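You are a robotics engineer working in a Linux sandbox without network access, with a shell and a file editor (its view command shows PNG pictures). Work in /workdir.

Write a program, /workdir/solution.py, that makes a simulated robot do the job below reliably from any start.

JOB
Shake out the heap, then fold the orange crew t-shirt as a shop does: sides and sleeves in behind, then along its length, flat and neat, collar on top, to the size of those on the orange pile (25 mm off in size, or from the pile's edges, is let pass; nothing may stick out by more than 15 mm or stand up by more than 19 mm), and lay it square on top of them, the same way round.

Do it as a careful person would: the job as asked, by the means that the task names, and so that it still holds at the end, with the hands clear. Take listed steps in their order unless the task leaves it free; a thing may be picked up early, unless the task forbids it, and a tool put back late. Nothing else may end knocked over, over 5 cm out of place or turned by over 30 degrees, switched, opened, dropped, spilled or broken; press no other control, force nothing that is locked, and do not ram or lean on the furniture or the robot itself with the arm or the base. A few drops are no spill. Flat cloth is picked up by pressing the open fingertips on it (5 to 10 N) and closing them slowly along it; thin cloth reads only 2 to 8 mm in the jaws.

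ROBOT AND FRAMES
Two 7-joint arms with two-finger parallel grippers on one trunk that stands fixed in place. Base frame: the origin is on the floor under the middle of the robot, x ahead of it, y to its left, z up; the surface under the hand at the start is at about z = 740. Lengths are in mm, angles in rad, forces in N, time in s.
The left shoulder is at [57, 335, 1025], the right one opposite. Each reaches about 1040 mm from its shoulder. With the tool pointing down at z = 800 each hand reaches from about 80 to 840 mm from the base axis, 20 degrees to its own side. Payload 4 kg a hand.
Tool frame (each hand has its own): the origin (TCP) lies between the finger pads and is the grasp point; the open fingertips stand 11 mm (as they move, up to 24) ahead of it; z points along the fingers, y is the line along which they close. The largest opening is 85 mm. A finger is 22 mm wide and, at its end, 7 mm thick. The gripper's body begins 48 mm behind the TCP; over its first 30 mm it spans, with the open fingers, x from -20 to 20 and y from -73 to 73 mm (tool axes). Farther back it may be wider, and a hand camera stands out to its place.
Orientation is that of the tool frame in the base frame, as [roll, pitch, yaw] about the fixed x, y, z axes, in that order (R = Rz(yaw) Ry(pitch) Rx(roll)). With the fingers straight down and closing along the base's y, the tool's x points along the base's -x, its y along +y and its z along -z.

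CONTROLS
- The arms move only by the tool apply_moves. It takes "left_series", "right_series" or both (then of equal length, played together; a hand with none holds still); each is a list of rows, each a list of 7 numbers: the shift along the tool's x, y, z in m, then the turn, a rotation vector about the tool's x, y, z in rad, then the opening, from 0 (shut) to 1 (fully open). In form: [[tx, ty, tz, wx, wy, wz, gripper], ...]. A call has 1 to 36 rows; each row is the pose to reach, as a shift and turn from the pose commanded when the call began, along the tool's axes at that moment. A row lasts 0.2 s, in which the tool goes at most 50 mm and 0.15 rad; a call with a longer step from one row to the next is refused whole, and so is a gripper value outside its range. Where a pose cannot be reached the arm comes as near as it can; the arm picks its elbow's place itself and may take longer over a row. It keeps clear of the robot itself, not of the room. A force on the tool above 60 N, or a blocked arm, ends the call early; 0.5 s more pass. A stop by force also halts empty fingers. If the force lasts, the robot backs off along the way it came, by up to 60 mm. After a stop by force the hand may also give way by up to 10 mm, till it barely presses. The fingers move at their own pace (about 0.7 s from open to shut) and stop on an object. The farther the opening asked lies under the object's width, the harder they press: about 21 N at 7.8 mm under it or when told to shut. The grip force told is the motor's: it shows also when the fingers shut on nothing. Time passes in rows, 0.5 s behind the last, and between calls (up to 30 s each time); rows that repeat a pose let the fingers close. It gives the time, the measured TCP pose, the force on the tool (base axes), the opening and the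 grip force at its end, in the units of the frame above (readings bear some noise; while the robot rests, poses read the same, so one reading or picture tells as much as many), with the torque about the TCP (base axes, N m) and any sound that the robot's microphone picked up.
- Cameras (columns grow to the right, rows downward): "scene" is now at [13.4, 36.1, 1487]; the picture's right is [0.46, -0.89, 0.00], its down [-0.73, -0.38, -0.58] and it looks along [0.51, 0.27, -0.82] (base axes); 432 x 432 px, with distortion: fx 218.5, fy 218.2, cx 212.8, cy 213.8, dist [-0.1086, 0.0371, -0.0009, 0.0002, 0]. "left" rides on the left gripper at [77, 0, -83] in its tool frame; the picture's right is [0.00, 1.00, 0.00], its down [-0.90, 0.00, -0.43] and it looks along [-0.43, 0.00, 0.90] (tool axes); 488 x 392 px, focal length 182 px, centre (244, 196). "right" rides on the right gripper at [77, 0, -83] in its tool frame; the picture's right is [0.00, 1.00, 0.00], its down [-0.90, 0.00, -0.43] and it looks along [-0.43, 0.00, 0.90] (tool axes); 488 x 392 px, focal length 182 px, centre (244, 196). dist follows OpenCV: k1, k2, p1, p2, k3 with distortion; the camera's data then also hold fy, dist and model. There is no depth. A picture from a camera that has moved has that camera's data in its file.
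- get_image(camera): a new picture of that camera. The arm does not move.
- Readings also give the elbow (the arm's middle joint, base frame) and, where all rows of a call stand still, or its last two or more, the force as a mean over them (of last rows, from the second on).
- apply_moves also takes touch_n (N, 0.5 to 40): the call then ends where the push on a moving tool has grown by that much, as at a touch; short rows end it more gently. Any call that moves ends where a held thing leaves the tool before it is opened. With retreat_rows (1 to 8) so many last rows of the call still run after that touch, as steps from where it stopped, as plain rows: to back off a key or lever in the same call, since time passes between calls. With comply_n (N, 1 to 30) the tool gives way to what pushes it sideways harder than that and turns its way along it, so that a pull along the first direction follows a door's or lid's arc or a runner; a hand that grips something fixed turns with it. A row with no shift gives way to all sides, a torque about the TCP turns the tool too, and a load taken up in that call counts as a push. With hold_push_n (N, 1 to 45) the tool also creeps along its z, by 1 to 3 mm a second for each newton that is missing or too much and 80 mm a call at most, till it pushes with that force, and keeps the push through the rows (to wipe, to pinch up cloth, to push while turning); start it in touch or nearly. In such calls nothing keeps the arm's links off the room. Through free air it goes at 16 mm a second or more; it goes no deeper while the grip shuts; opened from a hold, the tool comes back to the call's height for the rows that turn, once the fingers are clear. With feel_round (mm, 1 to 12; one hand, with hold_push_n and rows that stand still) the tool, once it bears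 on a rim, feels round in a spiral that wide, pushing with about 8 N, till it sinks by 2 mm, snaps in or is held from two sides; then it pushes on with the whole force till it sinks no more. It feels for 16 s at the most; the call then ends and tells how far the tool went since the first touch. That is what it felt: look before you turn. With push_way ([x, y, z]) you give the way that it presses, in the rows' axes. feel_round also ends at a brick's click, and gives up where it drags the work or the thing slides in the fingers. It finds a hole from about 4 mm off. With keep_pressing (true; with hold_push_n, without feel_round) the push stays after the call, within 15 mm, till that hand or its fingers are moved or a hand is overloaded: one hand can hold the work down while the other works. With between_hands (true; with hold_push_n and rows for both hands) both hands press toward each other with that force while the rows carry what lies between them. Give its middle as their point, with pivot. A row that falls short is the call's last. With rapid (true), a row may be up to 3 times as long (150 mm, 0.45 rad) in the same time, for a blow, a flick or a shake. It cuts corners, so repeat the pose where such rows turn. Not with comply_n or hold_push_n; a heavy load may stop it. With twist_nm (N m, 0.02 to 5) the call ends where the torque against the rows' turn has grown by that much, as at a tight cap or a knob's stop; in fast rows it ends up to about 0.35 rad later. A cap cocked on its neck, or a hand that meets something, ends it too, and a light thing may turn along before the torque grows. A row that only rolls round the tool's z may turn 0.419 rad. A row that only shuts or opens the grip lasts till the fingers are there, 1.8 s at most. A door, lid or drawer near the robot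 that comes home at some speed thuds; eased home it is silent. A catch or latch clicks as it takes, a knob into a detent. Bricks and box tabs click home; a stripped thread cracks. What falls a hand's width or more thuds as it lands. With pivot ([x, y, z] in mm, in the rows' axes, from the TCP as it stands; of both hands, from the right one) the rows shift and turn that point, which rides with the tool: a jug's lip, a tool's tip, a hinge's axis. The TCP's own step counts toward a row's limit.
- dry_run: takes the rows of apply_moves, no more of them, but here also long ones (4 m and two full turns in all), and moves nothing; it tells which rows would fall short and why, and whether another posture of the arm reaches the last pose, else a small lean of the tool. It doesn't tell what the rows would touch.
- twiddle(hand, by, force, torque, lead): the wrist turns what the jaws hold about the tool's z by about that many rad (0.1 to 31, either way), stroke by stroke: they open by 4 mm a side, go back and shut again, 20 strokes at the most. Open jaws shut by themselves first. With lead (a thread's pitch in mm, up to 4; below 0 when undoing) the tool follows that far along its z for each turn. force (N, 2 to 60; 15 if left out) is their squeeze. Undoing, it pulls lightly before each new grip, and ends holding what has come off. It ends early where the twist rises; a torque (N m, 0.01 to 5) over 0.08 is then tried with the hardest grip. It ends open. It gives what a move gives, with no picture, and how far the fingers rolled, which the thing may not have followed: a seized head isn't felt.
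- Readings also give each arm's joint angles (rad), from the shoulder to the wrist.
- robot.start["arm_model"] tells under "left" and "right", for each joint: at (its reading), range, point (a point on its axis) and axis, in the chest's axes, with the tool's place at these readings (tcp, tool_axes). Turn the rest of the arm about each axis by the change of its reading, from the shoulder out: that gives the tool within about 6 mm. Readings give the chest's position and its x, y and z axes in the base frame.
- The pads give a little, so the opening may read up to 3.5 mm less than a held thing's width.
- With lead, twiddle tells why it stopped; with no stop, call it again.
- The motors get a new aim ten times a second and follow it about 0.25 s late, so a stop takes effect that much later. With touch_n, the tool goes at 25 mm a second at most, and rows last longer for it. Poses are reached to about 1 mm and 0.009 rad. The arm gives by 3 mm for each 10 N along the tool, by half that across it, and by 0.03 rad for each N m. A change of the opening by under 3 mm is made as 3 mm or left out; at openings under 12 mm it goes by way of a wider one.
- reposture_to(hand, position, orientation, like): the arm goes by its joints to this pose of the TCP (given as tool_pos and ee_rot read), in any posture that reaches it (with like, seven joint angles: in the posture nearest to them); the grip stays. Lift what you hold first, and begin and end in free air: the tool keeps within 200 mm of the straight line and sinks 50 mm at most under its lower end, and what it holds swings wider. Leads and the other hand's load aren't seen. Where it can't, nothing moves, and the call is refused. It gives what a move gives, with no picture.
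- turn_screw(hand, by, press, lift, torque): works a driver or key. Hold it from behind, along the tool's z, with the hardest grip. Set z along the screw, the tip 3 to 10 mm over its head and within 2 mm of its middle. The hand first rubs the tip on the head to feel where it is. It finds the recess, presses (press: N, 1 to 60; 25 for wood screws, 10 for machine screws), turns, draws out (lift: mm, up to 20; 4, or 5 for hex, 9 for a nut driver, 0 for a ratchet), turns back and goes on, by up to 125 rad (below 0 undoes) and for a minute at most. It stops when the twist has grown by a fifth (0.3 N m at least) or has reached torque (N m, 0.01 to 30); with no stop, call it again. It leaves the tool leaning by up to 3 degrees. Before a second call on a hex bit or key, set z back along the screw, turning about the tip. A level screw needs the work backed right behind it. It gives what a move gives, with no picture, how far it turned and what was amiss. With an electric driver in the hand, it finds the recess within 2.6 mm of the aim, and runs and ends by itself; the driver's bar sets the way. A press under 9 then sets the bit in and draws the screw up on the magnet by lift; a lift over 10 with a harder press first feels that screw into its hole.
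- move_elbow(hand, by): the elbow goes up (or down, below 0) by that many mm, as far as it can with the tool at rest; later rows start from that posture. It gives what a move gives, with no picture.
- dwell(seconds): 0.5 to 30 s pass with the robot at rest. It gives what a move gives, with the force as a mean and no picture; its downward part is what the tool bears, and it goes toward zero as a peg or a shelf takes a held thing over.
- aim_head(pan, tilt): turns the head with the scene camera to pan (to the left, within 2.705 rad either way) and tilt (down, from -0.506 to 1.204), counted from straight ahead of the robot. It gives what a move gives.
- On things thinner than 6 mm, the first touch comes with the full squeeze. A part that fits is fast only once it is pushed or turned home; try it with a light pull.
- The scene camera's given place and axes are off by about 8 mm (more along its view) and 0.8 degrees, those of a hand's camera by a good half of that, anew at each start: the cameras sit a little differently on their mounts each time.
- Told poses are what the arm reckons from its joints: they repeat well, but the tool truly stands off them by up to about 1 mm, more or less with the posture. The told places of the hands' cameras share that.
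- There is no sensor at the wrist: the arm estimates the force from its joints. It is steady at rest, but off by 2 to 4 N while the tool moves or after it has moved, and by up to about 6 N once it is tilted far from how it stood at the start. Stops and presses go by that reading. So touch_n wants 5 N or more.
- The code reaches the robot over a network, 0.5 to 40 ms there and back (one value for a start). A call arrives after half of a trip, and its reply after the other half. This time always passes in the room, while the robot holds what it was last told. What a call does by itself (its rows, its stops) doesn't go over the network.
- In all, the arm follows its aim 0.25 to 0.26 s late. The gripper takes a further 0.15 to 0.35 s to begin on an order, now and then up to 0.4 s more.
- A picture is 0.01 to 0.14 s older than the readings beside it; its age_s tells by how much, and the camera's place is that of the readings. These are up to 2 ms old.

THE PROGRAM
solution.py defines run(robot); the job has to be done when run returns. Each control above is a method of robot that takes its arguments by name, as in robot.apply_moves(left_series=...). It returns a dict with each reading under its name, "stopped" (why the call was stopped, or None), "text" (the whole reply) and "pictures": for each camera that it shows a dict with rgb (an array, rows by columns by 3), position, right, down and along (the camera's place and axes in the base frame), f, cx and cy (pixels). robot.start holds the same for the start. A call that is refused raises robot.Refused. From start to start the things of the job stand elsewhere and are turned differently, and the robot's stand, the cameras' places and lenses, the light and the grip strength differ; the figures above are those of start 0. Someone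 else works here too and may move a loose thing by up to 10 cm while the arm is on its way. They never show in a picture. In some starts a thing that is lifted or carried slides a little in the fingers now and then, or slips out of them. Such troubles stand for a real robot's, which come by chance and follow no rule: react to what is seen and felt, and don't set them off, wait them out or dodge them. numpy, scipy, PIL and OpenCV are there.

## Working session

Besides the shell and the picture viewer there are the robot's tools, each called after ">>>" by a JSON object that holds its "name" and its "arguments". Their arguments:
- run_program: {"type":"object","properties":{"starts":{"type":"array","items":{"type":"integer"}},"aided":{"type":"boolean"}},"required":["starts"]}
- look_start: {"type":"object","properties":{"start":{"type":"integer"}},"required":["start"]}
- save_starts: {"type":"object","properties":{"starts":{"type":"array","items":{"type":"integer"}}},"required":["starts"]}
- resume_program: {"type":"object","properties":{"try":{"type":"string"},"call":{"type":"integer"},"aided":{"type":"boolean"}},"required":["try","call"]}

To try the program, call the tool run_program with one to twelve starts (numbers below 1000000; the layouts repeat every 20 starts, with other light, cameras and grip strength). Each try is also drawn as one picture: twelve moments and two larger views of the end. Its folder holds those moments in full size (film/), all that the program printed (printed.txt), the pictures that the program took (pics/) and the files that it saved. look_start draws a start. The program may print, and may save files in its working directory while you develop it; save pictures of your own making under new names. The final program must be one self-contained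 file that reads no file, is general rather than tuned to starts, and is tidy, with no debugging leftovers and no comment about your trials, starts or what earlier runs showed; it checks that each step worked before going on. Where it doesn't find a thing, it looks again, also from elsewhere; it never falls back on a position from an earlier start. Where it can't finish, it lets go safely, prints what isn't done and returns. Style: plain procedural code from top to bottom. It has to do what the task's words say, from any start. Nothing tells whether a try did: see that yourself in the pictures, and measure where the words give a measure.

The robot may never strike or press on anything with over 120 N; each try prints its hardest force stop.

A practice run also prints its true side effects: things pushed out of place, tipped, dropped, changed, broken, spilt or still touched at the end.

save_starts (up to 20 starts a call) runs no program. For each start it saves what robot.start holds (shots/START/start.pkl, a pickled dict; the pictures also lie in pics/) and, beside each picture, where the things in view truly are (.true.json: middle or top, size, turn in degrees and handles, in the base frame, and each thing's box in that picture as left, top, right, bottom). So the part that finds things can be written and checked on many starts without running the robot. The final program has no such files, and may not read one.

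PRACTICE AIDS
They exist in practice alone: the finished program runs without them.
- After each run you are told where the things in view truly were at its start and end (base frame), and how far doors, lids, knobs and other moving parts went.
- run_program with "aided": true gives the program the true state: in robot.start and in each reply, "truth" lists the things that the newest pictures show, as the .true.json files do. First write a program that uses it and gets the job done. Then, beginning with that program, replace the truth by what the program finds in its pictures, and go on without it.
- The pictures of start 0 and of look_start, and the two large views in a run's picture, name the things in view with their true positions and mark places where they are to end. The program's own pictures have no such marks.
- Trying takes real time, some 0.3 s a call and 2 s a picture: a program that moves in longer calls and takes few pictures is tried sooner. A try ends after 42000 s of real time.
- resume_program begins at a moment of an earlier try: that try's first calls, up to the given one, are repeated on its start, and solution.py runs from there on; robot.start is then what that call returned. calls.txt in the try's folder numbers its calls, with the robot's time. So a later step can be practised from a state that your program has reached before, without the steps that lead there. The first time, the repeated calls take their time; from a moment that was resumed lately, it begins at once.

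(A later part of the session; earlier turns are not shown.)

```bash
cd /workdir; cat src/c_vision.py src/d_fit.py
```

```text
# ---------------------------------------------------------------- pictures

CELL = 3.0
GRID = np.stack(np.meshgrid(np.arange(150, 1050, CELL), np.arange(-620, 840, CELL), indexing="ij"), -1)
ORANGE = 0.19


def snap(camera):
    """A picture, with how orange each pixel is and which pixels the hand's open fingers leave free."""
    reply = state["robot"].get_image(camera=camera)
    trace_truth(camera, reply)  # DEV
    picture = prepared(reply["pictures"][camera], camera)
    return {**picture, **state["head"]} if camera == "scene" else picture


def prepared(picture, camera):
    colour = cv2.GaussianBlur(picture["rgb"].astype(np.float32), (0, 0), 0.6)
    rows, columns = np.indices(colour.shape[:2])
    below, aside = rows - picture["cy"], np.abs(columns - picture["cx"])
    free = (below < 22 + 0.4 * np.maximum(aside - 115, 0)) | ((aside < 48) & (below < 105)) | (camera == "scene")
    return {**picture, "free": free.astype(np.float32), "shade": np.log(colour[..., 0] + 10),
            "orange": (colour[..., 0] - colour[..., 2]) / (colour.sum(-1) + 20)}


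def pixels(picture, points):
    """Columns and rows at which points appear; off the picture for those that do not."""
    ray = np.asarray(points, float) - picture["position"]
    depth = np.maximum(ray @ picture["along"], 1.0)
    x, y = ray @ picture["right"] / depth, ray @ picture["down"] / depth
    r2 = x * x + y * y
    k1, k2, p1, p2, k3 = picture["dist"] if picture.get("dist") is not None else np.zeros(5)
    gain = 1 + k1 * r2 + k2 * r2 ** 2 + k3 * r2 ** 3
    column = picture["cx"] + picture["f"] * (x * gain + 2 * p1 * x * y + p2 * (r2 + 2 * x * x))
    row = picture["cy"] + picture.get("fy", picture["f"]) * (y * gain + p1 * (r2 + 2 * y * y) + 2 * p2 * x * y)
    return [np.where((depth < 20) | (r2 > 3.5), -9, value).astype(np.float32) for value in (column, row)]


def orange_at(pictures, points):
    """How orange a grid of points looks in the first picture that shows each; zero where none does."""
    orange = np.zeros(points.shape[:2], np.float32)
    for picture in reversed(pictures):
        place = pixels(picture, points)
        shown = cv2.remap(picture["free"], *place, cv2.INTER_LINEAR) > 0.99
        orange = np.where(shown, cv2.remap(picture["orange"], *place, cv2.INTER_LINEAR), orange)
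    return orange


def patches(orange, places, smallest):
    """The orange patches of a grid: outline, area, middle and the places of the lettering on each."""
    cell = distance(places[0, 0], places[0, 1])
    level = max(ORANGE, 0.5 * np.median(orange[orange > ORANGE])) if np.any(orange > ORANGE) else ORANGE
    mask = cv2.morphologyEx((orange > level).astype(np.uint8), cv2.MORPH_OPEN, np.ones((3, 3), np.uint8))
    found = []
    for contour in cv2.findContours(mask, cv2.RETR_EXTERNAL, cv2.CHAIN_APPROX_NONE)[0]:
        filled = cv2.fillPoly(np.zeros_like(mask), [contour], 1)
        if filled.sum() * cell ** 2 > smallest:
            inner = cv2.erode(filled, np.ones((9, 9), np.uint8)) > 0
            pale = inner & (orange < 0.8 * np.median(orange[filled > 0]))
            found.append({"outline": places[contour[:, 0, 1], contour[:, 0, 0]], "area": filled.sum() * cell ** 2,
                          "middle": places[filled > 0].mean(0), "lettering": places[pale]})
    return found


def shirt_in(pictures, z=TABLE + 4):
    """The shirt as it lies on the table, told apart from the pile."""
    orange = orange_at(pictures, at_height(GRID, z))
    orange[np.all(np.abs(unplaced(state["pile"], GRID)) < state["pile"]["size"] / 2 + [35, 25], -1)] = 0
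    found = [patch for patch in patches(orange, GRID, 4000) if patch["outline"][:, 1].max() > state["pile"]["origin"][1] + 100]
    if not found:
        raise Setback("the shirt is not to be seen on the table")
    return max(found, key=lambda patch: patch["area"])


def hanging_in(picture, below, across):
    """The cloth that hangs in the upright plane through a point, as (offset along across, height)."""
    places = np.stack(np.meshgrid(np.arange(-520, 520, 4.0), np.arange(TABLE - 120, below[2] + 40, 4.0), indexing="ij"), -1)
    points = at_height(below, 0) + places[..., :1] * at_height(across, 0) + places[..., 1:] * UP
    orange = orange_at([picture], points)
    ray = points - picture["position"]
    for z in (TABLE, state["pile"]["top"]):
        behind = picture["position"][:2] + ray[..., :2] * (z - picture["position"][2]) / np.minimum(ray[..., 2:], -1)
        orange[np.all(np.abs(unplaced(state["pile"], behind)) < state["pile"]["size"] / 2 + 32, -1)] = 0
    found = [patch for patch in patches(orange, places, 9000) if patch["outline"][:, 1].max() > below[2] - 300]
    if not found:
        raise Setback("no cloth hangs from the hands")
    return max(found, key=lambda patch: patch["area"])


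def rectangle_of(outline):
    """The frame of an oblong patch: its middle, the bearing of its long side and its size."""
    corners = cv2.boxPoints(cv2.minAreaRect(outline.astype(np.float32))).astype(float)
    long_side = max(corners[1] - corners[0], corners[2] - corners[1], key=np.linalg.norm)
    frame = {"origin": corners.mean(0), "angle": wrapped(2 * angle_of(long_side)) / 2}
    for _ in range(3):
        local = unplaced(frame, outline)
        half = np.ptp(local, axis=0) / 2
        sides = [np.polyfit(*local[(np.abs(local[:, 0]) < 0.7 * half[0]) & (s * local[:, 1] > 0)].T, 1) for s in (-1, 1)]
        frame = {"origin": placed(frame, [(local[:, 0].min() + local[:, 0].max()) / 2, (sides[0][1] + sides[1][1]) / 2]),
                 "angle": frame["angle"] + (sides[0][0] + sides[1][0]) / 2}
    return {**frame, "size": np.array([2 * half[0], sides[1][1] - sides[0][1]])}


def tip_of(outline, direction, inset):
    """A place to pinch, just inside the outline's farthest point in a direction."""
    tip = outline[np.argmax(outline @ direction)]
    near = outline[np.linalg.norm(outline - tip, axis=1) < 50]
    return tip - inset * unit(unit(tip - near.mean(0)) + 0.5 * np.asarray(direction))


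def behind_arms(picture, points):
    """Which of these points an arm may hide from the head's camera."""
    links = []
    for hand in HANDS:
        pose = measured(hand)
        joints = [SHOULDER[hand], state["reply"][hand + "_elbow"],
                  *(pose["at"] + pose["axes"] @ point for point in ([0, 0, -HAND_LENGTH], [40, 0, -170], [25, 0, -70]))]
        links += [np.linspace(first, second, 14) for first, second in zip(joints, joints[1:])]
    arms, rays = np.vstack(links) - picture["position"], points - picture["position"]
    along = rays @ arms.T / np.linalg.norm(rays, axis=1, keepdims=True)
    return ((arms ** 2).sum(1) - along ** 2).min(1) < 66 ** 2


def edge_gaps(picture, points, normals, z, reach):
    """How far out along each normal the cloth's edge lies from each point; NaN where none shows."""
    steps = np.arange(-reach, reach + 1, 2.0)
    orange = orange_at([picture], at_height(points[:, None] + steps[:, None] * normals[:, None], z))
    level = 0.5 * np.median(orange[orange > ORANGE]) if np.any(orange > ORANGE) else ORANGE
    ends = (orange[:, :-1] > level) & (orange[:, 1:] <= level)
    last = ends.shape[1] - 1 - ends[:, ::-1].argmax(1)
    inside, outside = (orange[np.arange(len(points)), last + step] for step in (0, 1))
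    shown = ends.any(1) & ~behind_arms(picture, at_height(points + steps[last, None] * normals, z))
    return np.where(shown, steps[last] + 2 * (inside - level) / np.maximum(inside - outside, 1e-6), np.nan)


def bow_of(gaps):
    """The parabola through gaps that are spaced from -1 to 1; some of them are NaN and some are stray."""
    seen = np.isfinite(gaps)
    if seen.sum() < 6:
        return np.zeros(3)
    rows, curve = np.vander(np.linspace(-1, 1, len(gaps))[seen], 3), np.array([0, 0, np.median(gaps[seen])])
    for width in (30, 20, 12, 9):
        weighted = rows.T / (1 + ((gaps[seen] - rows @ curve) / width) ** 2) ** 2
        curve = np.linalg.solve(weighted @ rows + np.diag([0.2, 0.05, 1e-6]), weighted @ gaps[seen])
    return curve


def adjust_head_camera(shirt):
    """Correct the head camera's place, so that it sees the shirt's outline where the hand's camera does."""
    picture = snap("scene")
    rim, normals = resample(shirt["outline"], 10)
    gaps = edge_gaps(picture, rim, normals, TABLE + 4, 36)
    rim, normals, gaps = (values[np.isfinite(gaps)] for values in (rim, normals, gaps))
    rays = at_height(rim + gaps[:, None] * normals, TABLE + 4) - picture["position"]

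    def misses(change):
        place, ways = picture["position"] + 8 * change[:3], rays @ rotation(0.012 * change[3:]).T
        hits = place + ways * (TABLE + 4 - place[2]) / ways[:, 2:]
        return ((hits[:, :2] - rim) * normals).sum(1)

    effects = np.stack([misses(step) - misses(np.zeros(6)) for step in np.eye(6)], 1)
    change = np.zeros(6)
    for width in (20, 12, 8, 6, 4, 4, 3, 3):
        weighted = effects.T / (1 + (misses(change) / width) ** 2) ** 2
        change -= np.linalg.solve(weighted @ effects + 30 * np.eye(6), weighted @ misses(change) + 30 * change)
    log("head", change, len(gaps), np.mean(np.abs(misses(change)) < 3))  # DEV
    state["head"] = {"position": picture["position"] + 8 * change[:3],
                     **{axis: rotation(0.012 * change[3:]) @ picture[axis] for axis in ("right", "down", "along")}}


def faint_line(picture, frame, start, along, across, reach, marks):
    """How far across from a start a faint line on the cloth lies; marks pairs offsets from it with their brightness."""
    offsets, lengths = np.arange(-reach - 10, reach + 11.0), np.linspace(0, 1, 45)
    responses = []
    for slope in np.arange(-14, 15, 2):
        local = start + lengths[:, None, None] * (along + slope * np.array(across)) + offsets[:, None] * across
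        shade = cv2.remap(picture["shade"], *pixels(picture, at_height(placed(frame, local), TABLE + 8)), cv2.INTER_LINEAR)
        response = sum(weight * np.roll(gaussian_filter1d(shade, 1.5, axis=1), -offset, axis=1) for offset, weight in marks)
        responses.append(np.sort(response, axis=0)[8:-8].mean(0)[10:-10])
    log("faint", np.max(responses) * 100, np.max(responses) / np.std(responses))  # DEV
    return np.max(responses, axis=0).argmax() - reach


def heights_at(pictures, places, levels):
    """The height of the cloth over a grid of places: the level at which two pictures, side by side, show the same grain.

    Where they match at no level, the lowest is given.
    """
    def blurred(image, width):
        return cv2.GaussianBlur(image, (0, 0), width)

    grains = [picture["shade"] - gaussian_filter1d(picture["shade"], 2, axis=1) for picture in pictures]
    grains = [grain / np.sqrt(blurred(grain ** 2, 2.5) + 2e-5) for grain in grains]
    likeness = []
    for z in levels:
        a, b = (cv2.remap(grain, *pixels(picture, at_height(places, z)), cv2.INTER_CUBIC) for grain, picture in zip(grains, pictures))
        likeness.append(blurred(a * b, 5) / np.sqrt(blurred(a * a, 5) * blurred(b * b, 5) + 1e-9))
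    best = np.where(np.max(likeness, axis=0) > 0.45, np.argmax(likeness, axis=0), 0).astype(np.uint8)
    return blurred(levels[cv2.medianBlur(best, 9)], 2)


# ---------------------------------------------------------------- the shirt's pattern

# Half the outline of the shirt lying flat, as (across from the middle, up from the hem).
HALF_PATTERN = np.array([(0, 656), (25, 657), (50, 662), (75, 673), (140, 641), (210, 616), (371, 515),
                         (298, 391), (250, 398), (243, 0), (0, 0)], float)
PATTERN = np.vstack([HALF_PATTERN[::-1], HALF_PATTERN[1:-1] * [-1, 1]])
HALF_WIDTH, LENGTH, LETTERING = 243.0, 673.0, 457.0


def resample(polygon, step, smooth=7.0):
    """Evenly spaced points round a closed polygon, and their outward normals."""
    closed = np.vstack([polygon, polygon[:1]]).astype(float)
    along = np.r_[0, np.cumsum(np.linalg.norm(np.diff(closed, axis=0), axis=1))]
    marks = np.linspace(0, along[-1], max(int(along[-1] / step), 8), endpoint=False)
    points = np.stack([np.interp(marks, along, closed[:, k]) for k in (0, 1)], 1)
    tangent = gaussian_filter1d(points, smooth / step, axis=0, order=1, mode="wrap")
    normals = np.sign(cv2.contourArea(points.astype(np.float32), True)) * tangent[:, ::-1] * [1, -1]
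    return points, normals / (np.linalg.norm(normals, axis=1, keepdims=True) + 1e-9)


EDGE, EDGE_NORMALS = resample(PATTERN, 10)
EDGE_WEIGHT = np.where(EDGE[:, 1] < 380, 0.55, np.where(np.abs(EDGE[:, 0]) < 90, 2.0, 1.2))


def settle(fit, rim, normals):
    """Slide and turn the pattern onto a rim, noting how well each point of its edge is met."""
    fit, tree = dict(fit), cKDTree(np.hstack([rim, 22 * normals]))
    for width in (24, 18, 14, 12, 10, 10, 10):
        points = placed(fit, EDGE)
        far, i = tree.query(np.hstack([points, 22 * turned(EDGE_NORMALS, fit["angle"])]))
        fit["met"] = np.exp(-0.5 * (far / width) ** 2)
        weight = fit["met"] + 1e-6
        middle = weight @ points / weight.sum()
        arm = points - middle
        rows = np.c_[normals[i], (arm[:, 0] * normals[i, 1] - arm[:, 1] * normals[i, 0]) / 200]
        gap = ((rim[i] - points) * normals[i]).sum(1)
        step = np.linalg.solve(rows.T @ (rows * weight[:, None]) + 0.3 * np.eye(3), rows.T @ (gap * weight))
        fit["origin"] = turned(fit["origin"] - middle, step[2] / 200) + middle + step[:2]
        fit["angle"] += step[2] / 200
    return fit


def depth_in(polygon, points):
    """How far each point lies inside the polygon; below zero outside."""
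    polygon = np.asarray(polygon, np.float32)
    return np.array([cv2.pointPolygonTest(polygon, (float(x), float(y)), True) for x, y in points])


def filling(outline, step):
    low = outline.min(0)
    mask = np.zeros(((outline.max(0) - low) / step).astype(int) + 2, np.uint8)
    cv2.fillPoly(mask, [np.round((outline - low) / step).astype(np.int32)[:, ::-1]], 1)
    return np.argwhere(mask) * step + low


def best_spot(shirt, frame, hand, direction, margin, reach=1005.0):
    """The place that the hand reaches, a margin inside the outline, that lies farthest in a direction of the frame."""
    places = filling(shirt["outline"], CELL)
    places = places[(cKDTree(shirt["outline"]).query(places)[0] > margin) & within_reach(hand, places, reach)]
    if not len(places):
        raise Setback("the shirt is out of reach")
    local = unplaced(frame, places)
    return local[np.argmax(local @ direction)]


def fit_pattern(shirt):
    """The pose of the pattern that explains most of the outline of a partly open shirt."""
    rim, normals = resample(shirt["outline"], 4)
    guesses = []
    for angle in np.arange(0, 2 * np.pi, 0.07):
        i, j = np.nonzero(turned(EDGE_NORMALS, angle) @ normals[::2].T > 0.94)
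        cells = np.round((rim[::2][j] - turned(EDGE - [0, LETTERING], angle)[i]) / 12).astype(int)
        low = cells.min(0)
        votes = np.zeros(cells.max(0) - low + 1, np.float32)
        np.add.at(votes, tuple((cells - low).T), EDGE_WEIGHT[i])
        votes = cv2.GaussianBlur(votes, (0, 0), 0.9)
        best = np.unravel_index(votes.argmax(), votes.shape)
        guesses.append((votes.max(), angle, (best + low) * 12.0 - turned([0, LETTERING], angle)))
    inner = filling(shirt["outline"], 15)
    fits = []
    for _, angle, origin in sorted(guesses, key=lambda guess: -guess[0])[:36]:
        fit = settle({"angle": angle, "origin": origin}, rim, normals)
        spill = np.mean(depth_in(PATTERN, unplaced(fit, inner)) < -15)
        in_band = np.all(np.abs(unplaced(fit, shirt["lettering"]) - [0, LETTERING]) < [110, 40], axis=1)
        fit["ink"] = in_band.sum() * CELL ** 2
        fit["score"] = 10 * fit["met"] @ EDGE_WEIGHT - 2500 * spill + min(fit["ink"] / 8, 150)
        fits.append(fit)
    return max(fits, key=lambda fit: fit["score"])


def anchored(frame, shirt, direction, level):
    """The frame, tied to the part of the outline that lies beyond a level in one of its directions."""
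    rim, normals = resample(unplaced(frame, shirt["outline"]), 8)
    part = rim @ direction > level
    return {**frame, "rim": rim[part], "normals": normals[part]}


def follow(frame, picture):
    """Where an anchored frame has slid to, as the head's camera sees it, and what share of its rim is in place."""
    rim, normals = placed(frame, frame["rim"]), turned(frame["normals"], frame["angle"])
    gaps, middle = edge_gaps(picture, rim, normals, TABLE + 5, 44), rim.mean(0)
    effects = np.c_[normals, (turned(rim - middle, np.pi / 2) * normals).sum(1) / 200]
    step = np.zeros(3)
    for width in (25, 16, 11, 8, 6, 6):
        weight = np.nan_to_num(1 / (1 + ((gaps - effects @ step) / width) ** 2) ** 2)
        step = np.linalg.solve(effects.T * weight @ effects + np.diag([1.5, 1.5, 25]), effects.T * weight @ np.nan_to_num(gaps))
    in_view = max(np.sum(~behind_arms(picture, at_height(rim, TABLE))), 20)
    log("follow", step, weight.sum(), in_view, len(rim))  # DEV
    return {**frame, "origin": turned(frame["origin"] - middle, step[2] / 200) + middle + step[:2],
            "angle": frame["angle"] + step[2] / 200, "in place": weight.sum() / in_view}


def share_met(fit, across, up):
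    """How well the shirt follows the pattern's edge within a range across and a range up."""
    part = (EDGE[:, 0] >= min(across)) & (EDGE[:, 0] <= max(across)) & (EDGE[:, 1] >= up[0]) & (EDGE[:, 1] <= up[1])
    return float(fit["met"][part].mean())


def edges_across(local, side, levels):
    """How far across the outline's left (side 1) or right (-1) edge lies at some levels up."""
    bands = [side * local[np.abs(local[:, 1] - level) < 8, 0] for level in levels]
    if sum(len(band) > 0 for band in bands) < 0.8 * len(bands):
        raise Setback("the shirt has lost its shape")
    return np.interp(levels, *np.transpose([(level, side * band.max()) for level, band in zip(levels, bands) if len(band)]))


def edge_line(local, side, up):
    """Slope and offset of that edge within a range up."""
    levels = np.linspace(*up, 12)
    return np.polyfit(levels, edges_across(local, side, levels), 1)


def edge_at(local, across, sense):
    """How far up (sense 1) or down (-1) the outline reaches at a place across."""
    near = local[np.abs(local[:, 0] - across) < 12, 1]
    if not len(near):
        raise Setback("the shirt has lost its shape")
    return sense * np.max(sense * near)
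```

```bash
cd /workdir; cat src/e_steps.py
```

```text
# ---------------------------------------------------------------- handling cloth

LAYER = 2.0
PARKED = {"left": (480, 660, 1150), "right": (420, -340, 1200)}


def camera_over(hand, spot, z, yaw=None, lean=0.42):
    """The pose, with open jaws, that puts the hand's camera at a height over a spot."""
    axes = pointing(azimuth(hand, spot) if yaw is None else yaw, lean)
    return {"at": at_height(spot, z) - axes @ CAMERA_ON_HAND, "axes": axes, "open": JAWS}


def go_and_look(poses):
    """Take empty hands to poses from which to look; where an arm is in its own way, it goes by its joints."""
    try:
        move(poses, {}, speed=650.0)
    except Setback:
        for hand in poses:
            repose(hand, poses[hand])


def picture_from_above(spot):
    """The right hand's picture of what lies at a spot; always taken alike, so that the camera's errors cancel."""
    go_and_look({"left": {**in_air("left", PARKED["left"]), "open": JAWS},
                 "right": camera_over("right", np.minimum(spot - [30, 0], [760, 150]), 1230, 0.0, 0.15)})
    return snap("right")


def look():
    """Take the empty hands up, and find the shirt with their cameras."""
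    poses = {"left": camera_over("left", (345, 380), 1400, 0.0, 0.41), "right": camera_over("right", (400, 60), 1300, 0.7)}
    poses = {hand: poses[hand] for hand in HANDS if not holds(hand)}
    go_and_look(poses)
    pictures = [snap(hand) for hand in poses]
    shirt = {**shirt_in(pictures), "picture": pictures[0]}
    if shirt["area"] > 165000 and not state["head"]:
        adjust_head_camera(shirt)
    for hand in poses:
        untwist(hand)
    return shirt


def pressing(hand, spot, level, axes, width, force):
    """The pose in which fingertips that have just been set down at a level press with about a force."""
    excess = state["reply"][hand + "_wrist_force"][2] - force
    return tips_on(spot, max(level + np.clip(excess / 3.3, -3.0, 10.0), TABLE + 1.0) - 1.0, axes, width)


def press_and_shut(spots, axes, width, layers, force):
    """Set the open fingertips on the cloth, close them along it and lift a little."""
    level = TABLE + LAYER * layers - 2.5
    above = {hand: {**tips_on(spots[hand], level + 70, axes[hand], width), "open": width} for hand in spots}
    above.update({hand: in_air(hand, PARKED[hand]) for hand in HANDS if hand not in spots and not holds(hand)})
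    move(above, {}, {**{hand: tips_on(spots[hand], level, axes[hand], width) for hand in spots}, "speed": 200.0}, speed=650.0)
    down = {hand: pressing(hand, spots[hand], level, axes[hand], width / 2, force)["at"] for hand in spots}
    move({hand: {"at": down[hand] - 3 * np.cross(axes[hand][:, 1], UP), "open": 0.6 * width} for hand in spots},
         {hand: {"at": down[hand], "open": 0.0} for hand in spots})
    move({"rows": 3}, shifted(spots, 25 * UP))


def pinch(spots, axes, inward, width, layers=2, force=8.0, tilt=0.0, thickness=(1.0, JAWS)):
    """Pinch the cloth at a spot for each hand, till it has a thickness in the jaws.

    With too little a hand tries again harder and farther in, with too much more lightly.
    With a tilt, the outer finger stands lower than the inner one, and scoops up the edge.
    """
    closing = {hand: axes[hand][:, 1] * np.sign(axes[hand][:2, 1] @ (inward - spots[hand])) for hand in spots}
    axes = {hand: rotation(tilt * np.cross(closing[hand], UP)) @ axes[hand] for hand in spots}
    wanting, effort = list(spots), 0
    for attempt in range(5):
        again = {hand: spots[hand] + 8 * max(effort, 0) * unit(inward - spots[hand]) for hand in wanting}
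        log("pinch", again, width, effort)  # DEV
        press_and_shut(again, axes, min(width * 1.22 ** max(effort, 0), JAWS), layers, force + 2 * effort)
        got = {hand: state["reply"][hand + "_gripper_width"] for hand in spots}
        wanting = [hand for hand in spots if not thickness[0] < got[hand] < thickness[1]]
        if not wanting or attempt >= 2 and all(holds(hand) for hand in spots) or attempt == 4:
            break
        if any(holds(hand) for hand in wanting):
            spread_out(wanting, TABLE + LAYER * layers, width, 40)
        effort += 1 if got[wanting[0]] <= thickness[0] else -1
    if not all(holds(hand) for hand in spots):
        let_go(list(spots))
        raise Setback("the fingers closed on nothing")


def let_go(hands, away=(0.0, 0.0), width=40.0):
    """Open the jaws where they are, and take them up clear of the cloth."""
    move({hand: {"open": width} for hand in hands}, shifted(hands, at_height(away, 4)), shifted(hands, at_height(away, 100)), speed=300.0)


def spread_out(hands, level, width=52.0, rise=100):
    """Let go by opening the fingertips while they press, which draws the pinched cloth flat again."""
    spots = {hand: fingertips(hand)[:2] for hand in hands}
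    move({hand: tips_on(spots[hand], level, state[hand]["axes"]) for hand in hands}, speed=150.0)
    down = {hand: pressing(hand, spots[hand], level, state[hand]["axes"], width / 2, 6.0) for hand in hands}
    move(down, {hand: {"open": width} for hand in hands}, {hand: {"at": down[hand]["at"] + rise * UP} for hand in hands}, speed=300.0)


def shake(hands, times):
    carry(hands, *[shifted(hands, -110 * UP), shifted(hands, 0 * UP)] * times, {"rows": 2}, speed=600.0)


def abreast(middle, z, span, bearing):
    """Both hands in the air, span apart, across a bearing."""
    poses = {hand: in_air(hand, at_height(middle + SIDE[hand] * span / 2 * heading(bearing + np.pi / 2), z + 20), bearing + state["yaws"][hand])
             for hand in HANDS}
    return {hand: {**pose, "at": pose["at"] - 20 * UP - tips_ahead(5) * pose["axes"][:, 2]} for hand, pose in poses.items()}


def fingertips(hand):
    return state[hand]["at"] + tips_ahead(5) * state[hand]["axes"][:, 2]


def hands_apart():
    return distance(fingertips("left"), fingertips("right"))


# ---------------------------------------------------------------- shaking out

HANGING_HEIGHT = 1545.0
# For each hand: where it lets the shirt hang, the way it then draws it, and where the other hand waits.
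DRAWING = {"left": ((590, 100), 1.6, (480, -260)), "right": ((450, 255), -0.42, (520, 640))}


def take_lowest_point(hand):
    """Hang and shake the shirt from one hand, trail it onto the table, and pinch its end with the other.

    Gives the length of cloth between the hands.
    """
    other = OTHER[hand]
    spot, bearing, aside = DRAWING[hand]
    spot, way = np.array(spot, float), heading(bearing)
    legs = [shifted([hand], 80 * UP), {hand: in_air(hand, at_height(spot, 1150)), other: in_air(other, at_height(aside, 1080))}]
    if holds(other):
        legs += [{other: {"open": JAWS}}]
    carry([hand], *legs, {hand: in_air(hand, at_height(spot, HANGING_HEIGHT))}, speed=600.0)
    for arm in HANDS:
        untwist(arm)
    shake([hand], 2)
    picture = snap("scene")
    across = heading(angle_of(spot - picture["position"][:2]) + np.pi / 2)
    length = np.clip(HANGING_HEIGHT - hanging_in(picture, state[hand]["at"], across)["outline"][:, 1].min(), 380, 740)
    log("hang", hand, length)  # DEV
    for again in (False, True):
        trail = [{hand: in_air(hand, at_height(spot + gone * way, TABLE + length - sunk))} for gone, sunk in ((50, 5), (200, 80), (420, 175))]
        trail[-1][other] = camera_over(other, spot + 185 * way - 110 * heading(azimuth(other, spot)), 1140)
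        back = [{other: in_air(other, at_height(aside, 1080))}, {hand: in_air(hand, at_height(spot, TABLE + length + 150)), "rows": 7}]
        carry([hand], *back * again, *trail, {}, speed=400.0)
        tip = tip_of(shirt_in([snap(other)])["outline"], -way, 18)
        trailing = distance(tip, fingertips(hand)[:2])
        length = fingertips(hand)[2] - TABLE + 0.65 * trailing
        log("trail", trailing, length)  # DEV
        if trailing > 130:
            break
        length -= 70
    if not within_reach(other, tip) or trailing < 100:
        raise Setback("the end of the shirt is out of reach")
    axes = table_axes(other, tip, bearing)
    if other == "left":  # turned about, so that its wrist has room to turn with the shirt later
        move({other: {"axes": pointing(1.2)}}, speed=650.0)
        axes = table_axes(other, tip, bearing - 0.25) @ rotation(np.pi * UP)
    state["yaws"][other] = np.pi / 2 if other == "left" else 0.0
    pinch({other: tip}, {other: axes}, tip + 100 * way, 50.0)
    return length


def raise_between(slack, taut):
    """Lift the shirt between both hands, stretch it from a slack span till it pulls, and shake it.

    Gives the span, and how far the shirt hangs down.
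    """
    middle, z = np.array([540.0, 340.0]), 1430.0
    carry(HANDS, shifted(HANDS, 70 * UP), abreast(middle, 1130, min(slack, hands_apart() + 100), 0.0),
          abreast(middle, z, slack, 0.0), {}, speed=550.0)
    pulled = send(waypoints([abreast(middle, z, taut, 0.0)], 50.0), touch_n=6.0)
    span = hands_apart() - 14 * bool(pulled)
    log("span", slack, taut, span)  # DEV
    wide, low = abreast(middle, z, span, 0.0), abreast(middle, z - 110, span, 0.0)
    carry(HANDS, wide, low, wide, low, wide, {"rows": 2}, speed=600.0)
    return span, z - hanging_in(snap("scene"), at_height(middle, z), np.array([0.0, 1.0]))["outline"][:, 1].min()


def lay_down(span, depth):
    """Lower the hanging shirt till it touches and draw it out flat, turning so that its collar comes near.

    The left hand lets go; the right one holds on, just above the pile's height.
    """
    anchor, reach = np.array([376.0, 595.0]), min(depth, 430)
    course = [(-50, depth + 35, -0.2), (-35, depth - 10, -0.24), (55, depth - 40, -0.43),
              (0.5 * reach, 0.55 * depth, -0.66), (reach - 110, 125, -0.68), (reach, 62, -0.68)]
    legs = [abreast(anchor + gone * heading(bearing) - 138 * heading(bearing + np.pi / 2), TABLE + height, span, bearing)
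            for gone, height, bearing in course]
    corner = legs[-1]["left"]["at"][:2] + tips_ahead(5) * legs[-1]["left"]["axes"][:2, 2]
    legs[-1]["left"] = tips_on(corner, TABLE + 25, table_axes("left", corner, state["yaws"]["left"] - 0.68))
    carry(HANDS, {**legs[0], "rows": 7}, {"rows": 2})
    peek("lay")  # DEV
    carry(HANDS, *legs[1:-1], {**legs[-1], "speed": 250.0}, speed=350.0)
    spread_out(["left"], TABLE + 5)


def lay_from_far_ends(hand):
    """From a hold at any point, find far ends of the shirt by hanging it, and lay it out between two of them."""
    for _ in range(3):
        length = take_lowest_point(hand)
        hand = OTHER[hand]
        if length > 560:
            break
    span, depth = raise_between(min(length - 60, 650), min(length + 110, 720))
    log("depth", depth)  # DEV
    lay_down(span, np.clip(depth, 300, 620))


def take_with(hand, spot, inward):
    other = OTHER[hand]
    move({other: in_air(other, PARKED[other]), hand: in_air(hand, at_height(spot, 1000))}, speed=650.0)
    pinch({hand: spot}, {hand: table_axes(hand, spot, angle_of(spot - inward))}, inward, 50.0, layers=3)
    state["yaws"][hand] = 0.0


def take_anywhere(shirt, bearing=None):
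    """Pinch the outline where it lies toward a bearing, or else where it sticks out farthest."""
    rim = np.array([point for point in shirt["outline"] if any(within_reach(hand, point) for hand in HANDS)])
    if not len(rim):
        raise Setback("the shirt is out of reach")
    rays = rim - shirt["middle"]
    lengths = np.linalg.norm(rays, axis=1)
    best = np.argmax(lengths if bearing is None else rays @ heading(bearing) / lengths)
    spot = tip_of(rim[np.linalg.norm(rim - rim[best], axis=1) < 60], unit(rays[best]), 20)
    take_with("right" if distance(spot, SHOULDER["right"][:2]) < 880 else "left", spot, shirt["middle"])


def lies_on_diagonal(shirt, fit):
    """Whether the shirt lies flat and face down, but for one corner of the hem that is folded over its back."""
    if fit["score"] < 850 or fit["ink"] > 300 or abs(wrapped(fit["angle"] - np.pi / 2 - 0.08)) > 0.25 or not holds("right"):
        return False
    crease = edge_line(unplaced(fit, shirt["outline"]), -1, (120, 380))
    log("crease", crease, np.polyval(crease, 247), unplaced(fit, fingertips("right")[:2]))  # DEV
    return abs(np.polyval(crease, 247)) < 45 and abs(crease[0] + 1.0) < 0.27


def shake_out():
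    """Open the shirt out until it lies on its diagonal; gives it and the pattern's place."""
    while True:
        held = [hand for hand in HANDS if holds(hand)]
        if held:
            lay_from_far_ends(held[0])
        shirt = look()
        fit = fit_pattern(shirt)
        log_fit(fit, shirt)  # DEV
        if lies_on_diagonal(shirt, fit) or held and MOCK:
            return shirt, fit
        check_time()
        if not holds("right"):
            state["tries"] += 1
            take_anywhere(shirt, None if shirt["area"] < 100000 else np.pi + 0.9 * (-1) ** state["tries"])
```

```bash
cd /workdir; cat src/f_fold.py src/g_run.py
```

```text
# ---------------------------------------------------------------- folding

SIDE_LEVELS = np.linspace(20, 615, 44)  # the levels above the hem at which the sides' creases are checked


def arch(first, target, start, end, height, rise=400.0):
    """Poses along an arch on which a flap hangs without pulling, turning from one orientation to another."""
    (tilt, yaw), (last_tilt, last_yaw) = tilt_and_yaw(start), tilt_and_yaw(end)
    return [tips_on(first + share * (target - first), TABLE + height + min(0.42 * distance(target, first) * np.sin(np.pi * share), rise),
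                    rotation(tilt + share * (last_tilt - tilt)) @ pointing(yaw + share * wrapped(last_yaw - yaw)))
            for share in np.linspace(0.125, 1, 8)]


def swing_over(arches):
    """Carry what the hands hold along an arch for each, slowing down at the end."""
    legs = [dict(zip(arches, poses)) for poses in zip(*arches.values())]
    carry(list(arches), *legs[:-1], {**legs[-1], "speed": 200.0}, {}, speed=450.0)


def fold_over(anchor, crease, outward, grips, slack, ending, layers, rise=400.0):
    """Carry what the hands hold over a crease's places in an anchored frame, till the cloth folds there, and let go.

    grips are the places where the held cloth would lie flat, slack is what the bend takes up on the way
    of each hand, and ending gives the last orientation of a hand that has to turn with the cloth.
    The middle of a side's crease is drawn in when it is taut and bulges when it is slack, which the right hand evens out.
    """
    start, out = {hand: state[hand]["axes"] for hand in HANDS}, turned(outward, anchor["angle"])
    ends = placed(follow(anchor, snap("scene")), crease[[0, len(crease) // 2, -1]])
    along, half = unit(ends[2] - ends[0]), distance(ends[0], ends[2]) / 2
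    targets = {hand: mirrored(grips[hand], line) + slack[hand] * out for hand, line in zip(HANDS, (ends[:2], ends[1:]))}
    way_back, first = {hand: [] for hand in HANDS}, 0
    for _ in range(4):
        arches = {hand: arch(grips[hand], targets[hand], start[hand], ending.get(hand, table_axes(hand, targets[hand], None, 0.55)),
                             LAYER * layers + 12, rise) for hand in HANDS}
        swing_over({hand: way_back[hand] + arches[hand][first:] for hand in HANDS})
        picture = snap("scene")
        frame = follow(anchor, picture)
        gaps = edge_gaps(picture, placed(frame, crease), np.tile(out, (len(crease), 1)), TABLE + 1.6 * layers, 70)
        bow = bow_of(gaps)
        short = {hand: np.polyval(bow, np.clip((targets[hand] - ends[1]) @ along / half, -0.85, 0.85)) for hand in HANDS}
        waist = bow[0] if outward[0] else 0.0
        log("short", short, waist, gaps[::3])  # DEV
        overdrawn = min(short.values()) < -11 or waist > 11
        if max(short.values()) < 8 and waist > -12 and not overdrawn:
            break
        for hand in HANDS:
            targets[hand] = targets[hand] - np.clip(1.9 * short[hand], -80, 80) * out
        targets["right"] -= np.clip(2.5 * waist, -30, 50) * (abs(waist) > 8) * along
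        first = 3 if overdrawn else 6
        way_back = {hand: arches[hand][-2:first - 2:-1] for hand in HANDS}
    move(shifted(HANDS, -7 * UP), speed=150.0)
    let_go(HANDS, -38 * out, 24.0)
    return frame


def held_places():
    return {hand: fingertips(hand)[:2] for hand in HANDS}


def open_flap(shirt, fit):
    """Turn the folded corner of the hem out, so that the shirt lies open; the left hand keeps it.

    The corner is found by the hem's stitching and the shadow of the side's edge.
    """
    stitch = 208 + faint_line(shirt["picture"], fit, np.array([208, 430]), np.array([0, -150]), [1, 0], 33, [(-7, 0.5), (0, -1), (7, 0.5)])
    edge = 480 + faint_line(shirt["picture"], fit, np.array([180, 480]), np.array([-110, 0]), [0, 1], 48, [(-4, 1), (3, -1)])
    log("flap", stitch, edge)  # DEV
    spot, target = placed(fit, [stitch - 3, edge - 17]), placed(fit, [-168, 30])
    pinch({"left": spot}, {"left": table_axes("left", spot, 1.5)}, placed(fit, [0, 247]), 25.0, layers=5.1, force=2.0, thickness=(1.7, 4.0))
    swing_over({"left": arch(spot, target, state["left"]["axes"], table_axes("left", target), 42)})
    anchor = anchored(fit, shirt, [1, 0.55], 262)
    if follow(anchor, snap("scene"))["in place"] < 0.35 and not MOCK:
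        raise Setback("the shirt did not open flat")
    return anchor


def strip_width(up):
    """How wide the shirt is folded: narrower toward the hem, which is to lie hidden and where the sides are to meet."""
    return state["pile"]["size"][1] + np.interp(up, [0, 320, 620], [VARIANT["taper"], -20, -12])


def fold_right_side(frame):
    """Fold the side whose sleeve and corner the hands hold onto the back.

    A hand that stands far out holds the sleeve's end, low down. Nearer in it holds the sleeve's top,
    and the loose end rolls into the fold and swells it, so that the fold is tucked in farther there.
    """
    across, up = unplaced(frame, held_places()["right"])
    loose = np.interp(across, [-266, -254], [0, 1])
    sleeve = [across, 497 + loose * (up - 509)]
    crease = np.c_[loose * np.interp(SIDE_LEVELS, [150, 480], [0, 10]) - strip_width(SIDE_LEVELS) / 2, SIDE_LEVELS]
    log("sleeve", across, up, sleeve)  # DEV
    return fold_over(frame, crease, [-1, 0], {"left": placed(frame, [-212, 20]), "right": placed(frame, sleeve)},
                     {"left": 34, "right": 38}, {"right": pointing(1.1, 0.55, 1.25)}, 5)


def fold_left_side(frame):
    """Fold the other side onto the back, so that the strip is as wide as the pile."""
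    shirt = look()
    fit = settle(frame, *resample(shirt["outline"], 4))
    log_fit(fit, shirt)  # DEV
    edges = edges_across(unplaced(fit, shirt["outline"]), -1, SIDE_LEVELS)
    middles = edges + strip_width(SIDE_LEVELS) / 2
    fit["seam"] = -edges[:4].mean()  # how far from the new crease the two sides will meet at the hem
    middle = np.percentile(middles[SIDE_LEVELS > 320], 25)
    crease = np.c_[middle + strip_width(SIDE_LEVELS) / 2, SIDE_LEVELS]
    points = {"right": best_spot(shirt, fit, "right", [1, 0.5], 16), "left": best_spot(shirt, fit, "left", [1, -1], 16)}
    log("side", points, middles[::3], middle)  # DEV
    if abs(middle) > 70 or points["left"][0] - crease[0, 0] < 40 or points["right"][0] - crease[-1, 0] < 90:
        raise Setback("the shirt does not lie with one side folded and the other out")
    spots = {hand: placed(fit, points[hand]) for hand in HANDS}
    pinch(spots, {hand: table_axes(hand, spots[hand], None, lean) for hand, lean in zip(HANDS, (0.58, 0.86))}, placed(fit, [0, 300]), 38.0)
    return fold_over(anchored(fit, shirt, [-1, 0], -60), crease, [1, 0], held_places(), {"left": 10, "right": 48},
                     {"right": pointing(-0.5, 0.35, 1.1)}, 6)


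def strip_in(shirt, fit, length):
    """The pattern's frame, set on the middle of the upper part of a shirt folded to about a length, and the outline in it."""
    local = unplaced(fit, shirt["outline"])
    low, high = local[:, 1].min(), local[:, 1].max()
    sides = [edges_across(local, side, np.linspace(max(low + 30, high - 330), high - 65, 12)) for side in (-1, 1)]
    log("strip", [edges_across(local, side, np.linspace(low + 40, high - 65, 7)) for side in (-1, 1)], low, high)  # DEV
    if abs(high - low - length) > 85 or abs(np.median(sides[1] - sides[0]) - state["pile"]["size"][1]) > 70:
        raise Setback("a fold did not give the size that it should")
    frame = {"origin": placed(fit, [np.median(np.mean(sides, axis=0)), 0]), "angle": fit["angle"]}
    return frame, unplaced(frame, shirt["outline"])


def fold_length(frame):
    """Fold the hem up over the back, held where the two sides meet so that they cannot fall open.

    The hand stops short, and then draws on till the cloth is folded in half.
    """
    shirt, seam = look(), frame["seam"]
    frame, local = strip_in(shirt, frame, LENGTH)
    hem, bearing = np.median(local[local[:, 1] < local[:, 1].min() + 45, 1]), frame["angle"] - np.pi / 2
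    level = (hem + local[:, 1].max()) / 2 + 3
    sides = [np.polyval(edge_line(local, side, (hem + 35, hem + 115)), hem + 19) for side in (-1, 1)]
    across = np.clip(sides[1] - seam, np.mean(sides) - 20, np.mean(sides) + 20)
    spot = placed(frame, [across, edge_at(local, across, -1) + VARIANT["inset"]])
    log("hem", hem, sides, level, seam, across)  # DEV
    pinch({"left": spot}, {"left": table_axes("left", spot, bearing + VARIANT["yaw"])}, placed(frame, [across, 130]), VARIANT["jaws"],
          layers=3, force=VARIANT["force"], tilt=VARIANT["tilt"], thickness=(VARIANT["thick"], JAWS))
    peek("hem held")  # DEV
    anchor, crease = anchored(frame, shirt, [0, 1], level + 90), np.linspace([100, level], [-100, level], 30)
    target = np.array([across - np.mean(sides), 2 * level - unplaced(frame, held_places()["left"])[1] - 80])
    ending = pointing(bearing + VARIANT["yaw"], 0.45, bearing - 1.3)
    poses = arch(spot, placed(frame, target), state["left"]["axes"], ending, 36, VARIANT["rise"])
    for _ in range(4):
        swing_over({"left": poses})
        picture = snap("scene")
        frame = follow(anchor, picture)
        gaps = edge_gaps(picture, placed(frame, crease), np.tile(heading(bearing), (len(crease), 1)), TABLE + 19, 90)
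        short = np.polyval(bow_of(gaps), [-0.64, 0.64]).mean()
        log("short", short, target, gaps[::3])  # DEV
        if short < 6:
            break
        target[1] += min(1.9 * short, 90)
        poses = [tips_on(placed(frame, target), TABLE + 36, ending)]
    move(shifted(["left"], -7 * UP), speed=150.0)
    let_go(["left"], -38 * heading(bearing), 30.0)
    return frame


def at_fold(hand, bearing, pitch=0.0):
    """A hand that leans in from the packet's side, closes across its fold, and is pitched toward a bearing."""
    return rotation(at_height(pitch * heading(bearing - np.pi / 2), 0)) @ pointing(bearing - SIDE[hand] * 1.52, 0.62)


def holding(grip, middle, z, bearing, slope=0.0):
    """Both hands at the packet's fold, to either side of a point; the packet runs down from it, sloping toward a bearing."""
    toward_collar = at_height(np.sin(slope) * heading(bearing), -np.cos(slope))
    offset = at_height(grip["half"] * heading(bearing + np.pi / 2), 0) + grip["stagger"] * toward_collar
    choices = []
    for pitch in np.arange(0, 1.55, 0.04):
        axes = {hand: at_fold(hand, bearing, pitch) for hand in HANDS}
        poses = {hand: {"at": at_height(middle, z) + SIDE[hand] * offset - tips_ahead(5) * axes[hand][:, 2], "axes": axes[hand]} for hand in HANDS}
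        strain = sum(max(abs(wrist_span(hand, *poses[hand].values()) - 510) - 180, 0) for hand in HANDS)
        choices.append((strain + 20 * abs(pitch - 0.47 * slope), poses))
    return min(choices, key=lambda choice: choice[0])[1]


def lift_onto_pile(frame):
    """Lift the packet by its fold, and lay it on the pile with its front up and its collar away."""
    find_pile(state["pile"]["origin"])
    packet, pile = shirt_in([picture_from_above(placed(frame, [0, 490]))], TABLE + 16), state["pile"]
    frame, local = strip_in(packet, frame, pile["size"][0])
    sides = [edges_across(local, side, local[:, 1].min() + np.array([30, 40])).mean() for side in (-1, 1)]
    across = {hand: np.mean(sides) + SIDE[hand] * (pile["size"][1] / 2 - 72) for hand in HANDS}
    crease = {hand: edge_at(local, across[hand], -1) for hand in HANDS}
    length = local[:, 1].max() - (crease["left"] + crease["right"]) / 2
    log("packet", sides, crease, length)  # DEV
    spots = {hand: placed(frame, [across[hand], crease[hand] + 18]) for hand in HANDS}
    start, bearing = (spots["left"] + spots["right"]) / 2, frame["angle"] - np.pi / 2
    pinch(spots, {hand: at_fold(hand, bearing) for hand in HANDS}, packet["middle"], 64.0, layers=3, tilt=0.16, thickness=(5.0, JAWS))
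    grip = {"half": (across["left"] - across["right"]) / 2, "stagger": (crease["left"] - crease["right"]) / 2}
    clear, way = pile["top"] + length + 25, -(length - 15) * heading(bearing)
    rising = [holding(grip, start + 0.7 * (1 - np.cos(phase)) * way, TABLE + 25 + (length - 15) * np.sin(phase), bearing, phase - 1.57)
              for phase in (0.4, 0.8, 1.2, 1.57)]
    far, near = length / 2 + 18, -length / 2 + 28
    drag = np.clip(1035 - distance(placed(pile, [far, grip["half"]]), SHOULDER["left"][:2]), 0, VARIANT["drag"])
    log("drag", drag)  # DEV
    course = [(far + drag, length + 25, 0.0), (far + drag, length - 10, 0.0), (far + drag - 40, length - 40, 0.1),
              (far + 0.8 * drag - 120, length - 115, 0.4), (near + 0.5 * drag + 120, 135, 0.9), (near + 0.3 * drag + 40, 60, 1.3), (near, 22, 1.5)]
    legs = [holding(grip, placed(pile, [along, 0]), pile["top"] + height, pile["angle"], slope) for along, height, slope in course]
    carry(HANDS, *rising, holding(grip, start + 0.5 * way, clear, bearing), speed=350.0)
    peek("hanging")  # DEV
    carry(HANDS, legs[0], {"rows": 2}, speed=250.0)
    peek("over pile")  # DEV
    carry(HANDS, *legs[1:], {}, speed=250.0)
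    let_go(HANDS, -48 * heading(pile["angle"]), 30.0)
    move({"left": in_air("left", (450, 250, 1100))}, speed=650.0)


def bumps_on_pile():
    """The places where the laid shirt stands up from its usual level, and by how much; the highest first."""
    pile = state["pile"]
    pictures = [picture_from_above(pile["origin"] + [0, aside]) for aside in (60, -60)]
    places = placed(pile, np.stack(np.meshgrid(np.arange(-165, 150, 1.5), np.arange(-112, 113, 1.5), indexing="ij"), -1))
    heights = heights_at(pictures, places, pile["top"] + np.arange(-10, 70, 2.0))
    log("heights", np.percentile(heights, [5, 50, 95, 100]))  # DEV
    heights, bumps = heights - np.median(heights), []
    for _ in range(VARIANT["pats"]):
        top = np.unravel_index(heights.argmax(), heights.shape)
        bumps.append((places[top], heights[top]))
        heights[np.linalg.norm(places - places[top], axis=-1) < 42] = 0
    log("bumps", [[*unplaced(pile, place), height] for place, height in bumps])  # DEV
    return bumps


def pat_flat():
    """Press down whatever stands up from the laid shirt; gives the height of the highest bump that is left."""
    for enough in VARIANT["enough"]:
        bumps = bumps_on_pile()
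        if bumps[0][1] < enough:
            return bumps[0][1]
        legs = []
        for place in [place for place, height in bumps if height > 7]:
            high, low = ({"right": {**tips_on(place, state["pile"]["top"] + z, table_axes("right", place), 22), "open": 22.0}} for z in (62, VARIANT["pat"]))
            legs += [high, {**low, "speed": 130.0}, {}, high]
        move(legs[0], {}, speed=650.0)
        move(*legs[1:], speed=400.0)


def overhang():
    """How far the cloth reaches beyond the pile's near, right, far and left edge."""
    pile = state["pile"]
    found = patches(orange_at([picture_from_above(pile["origin"])], at_height(GRID, pile["top"] + 6)), GRID, 40000)
    local = unplaced(pile, min(found, key=lambda patch: distance(patch["middle"], pile["origin"]))["outline"])
    return np.r_[-local.min(0), local.max(0)] - np.tile(pile["size"] / 2, 2)


# ---------------------------------------------------------------- the job

def check_time():
    if state["reply"]["clock"] > TIME_LIMIT:
        raise DeadEnd("the shirt would not lie flat in the time")


def find_pile(spot):
    """Look for the pile near a spot and then elsewhere, till it is seen from straight above."""
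    elsewhere = [(480.0, -380.0), (760.0, -380.0), (620.0, -50.0)]
    for _ in range(7):
        found = patches(orange_at([picture_from_above(spot)], at_height(GRID, TABLE + 32)), GRID, 40000)
        if found:
            pile = rectangle_of(min(found, key=lambda patch: patch["middle"][1])["outline"])
            spot, last = pile["origin"], spot
            if distance(spot, last) < 25:
                state["pile"] = {**pile, "top": TABLE + 39}
                log("pile", state["pile"])  # DEV
                return
        elif elsewhere:
            spot = np.array(elsewhere.pop(0))
    raise DeadEnd("the orange pile is not to be seen")


def free_hands(keep_right=False):
    """Set down what the hands hold, and take them up open; the right hand may keep its hold."""
    hands = ["left"] if keep_right and holds("right") else HANDS
    aloft = [hand for hand in HANDS if holds(hand) and state[hand]["at"][2] > TABLE + 120]
    try:
        if hands == HANDS and len(aloft) == 2:
            span = min(hands_apart(), 500)
            move(abreast(np.array([450.0, 330.0]), 1100, span, 0.0), abreast(np.array([700.0, 330.0]), TABLE + 110, span, 0.0))
        elif hands == HANDS and aloft:
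            hand, other = aloft[0], OTHER[aloft[0]]
            move(shifted([other], 60 * UP), {other: in_air(other, at_height(DRAWING[hand][2], 1080)), hand: in_air(hand, [480, 280, 1300])},
                 {hand: in_air(hand, [620, 280, TABLE + 130])})
    except Setback as setback:
        print("Letting go where the hands are, as", setback)
    hands = [hand for hand in hands if holds(hand) or state[hand]["at"][2] < TABLE + 150]
    if hands:
        let_go(hands)


def begin(robot):
    state.update(robot=robot, reply=robot.start, tries=0, head={}, yaws={"left": 0.0, "right": 0.0})
    for hand in HANDS:
        state[hand] = {**measured(hand), "open": JAWS}
    unwound = {hand: azimuth(hand, state[hand]["at"]) - SIDE[hand] * robot.start[hand + "_joint angles"][6] / 2 for hand in HANDS}
    move({hand: {"at": state[hand]["at"] + 60 * UP, "axes": pointing(unwound[hand])} for hand in HANDS},
         {"left": camera_over("left", (560, 480), 1250), "right": camera_over("right", (590, -250), 1230, 0.0, 0.15)}, speed=650.0)
    note(robot.aim_head(pan=0.3, tilt=0.6))
    find_pile(np.array([620.0, -250.0]))


def persist(step, frame):
    """Run a step that begins with a look; where it is set back, let go and run it once more."""
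    try:
        return step(frame)
    except Setback as setback:
        print("Once more, as", setback)
        log("SETBACK", setback)  # DEV
        free_hands()
        return step(frame)


def fold_and_lay():
    """Shake the shirt out, fold it and lay it on the pile, beginning anew whenever it loses its shape."""
    for setbacks in range(12):
        try:
            if setbacks:
                check_time()
                free_hands(keep_right=setbacks % 3 > 0)
            frame = fold_right_side(open_flap(*shake_out()))
            frame = persist(fold_left_side, frame)
            frame = persist(fold_length, frame)
            return persist(lift_onto_pile, frame)
        except Setback as setback:
            print("Beginning anew, as", setback)
            log("SETBACK", setback)  # DEV
    raise DeadEnd("the shirt lost its shape again and again")


def clear_hands():
    try:
        free_hands()
        go_and_look({hand: {**in_air(hand, PARKED[hand]), "open": JAWS} for hand in HANDS})
    except Setback as setback:
        print("The hands may not be clear:", setback)


def run(robot):
    missing = "the shirt is not folded and laid on the pile"
    try:
        begin(robot)
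        fold_and_lay()
        missing = "the shirt on the pile is not flattened and checked"
        state["all"] = True  # DEV
        bump, beyond = pat_flat(), overhang()
        log("END", bump, beyond)  # DEV
        finale()  # DEV
    except (Setback, DeadEnd) as reason:
        print("Not done: %s, as %s." % (missing, reason))
        return clear_hands()
    print("The shirt lies folded on the pile, at most %.0f mm beyond its edges and %.0f mm uneven." % (max(beyond.max(), 0), bump))
    if beyond.max() > 25 or bump > 19:
        print("Not done: it does not lie as square and flat as asked.")
```

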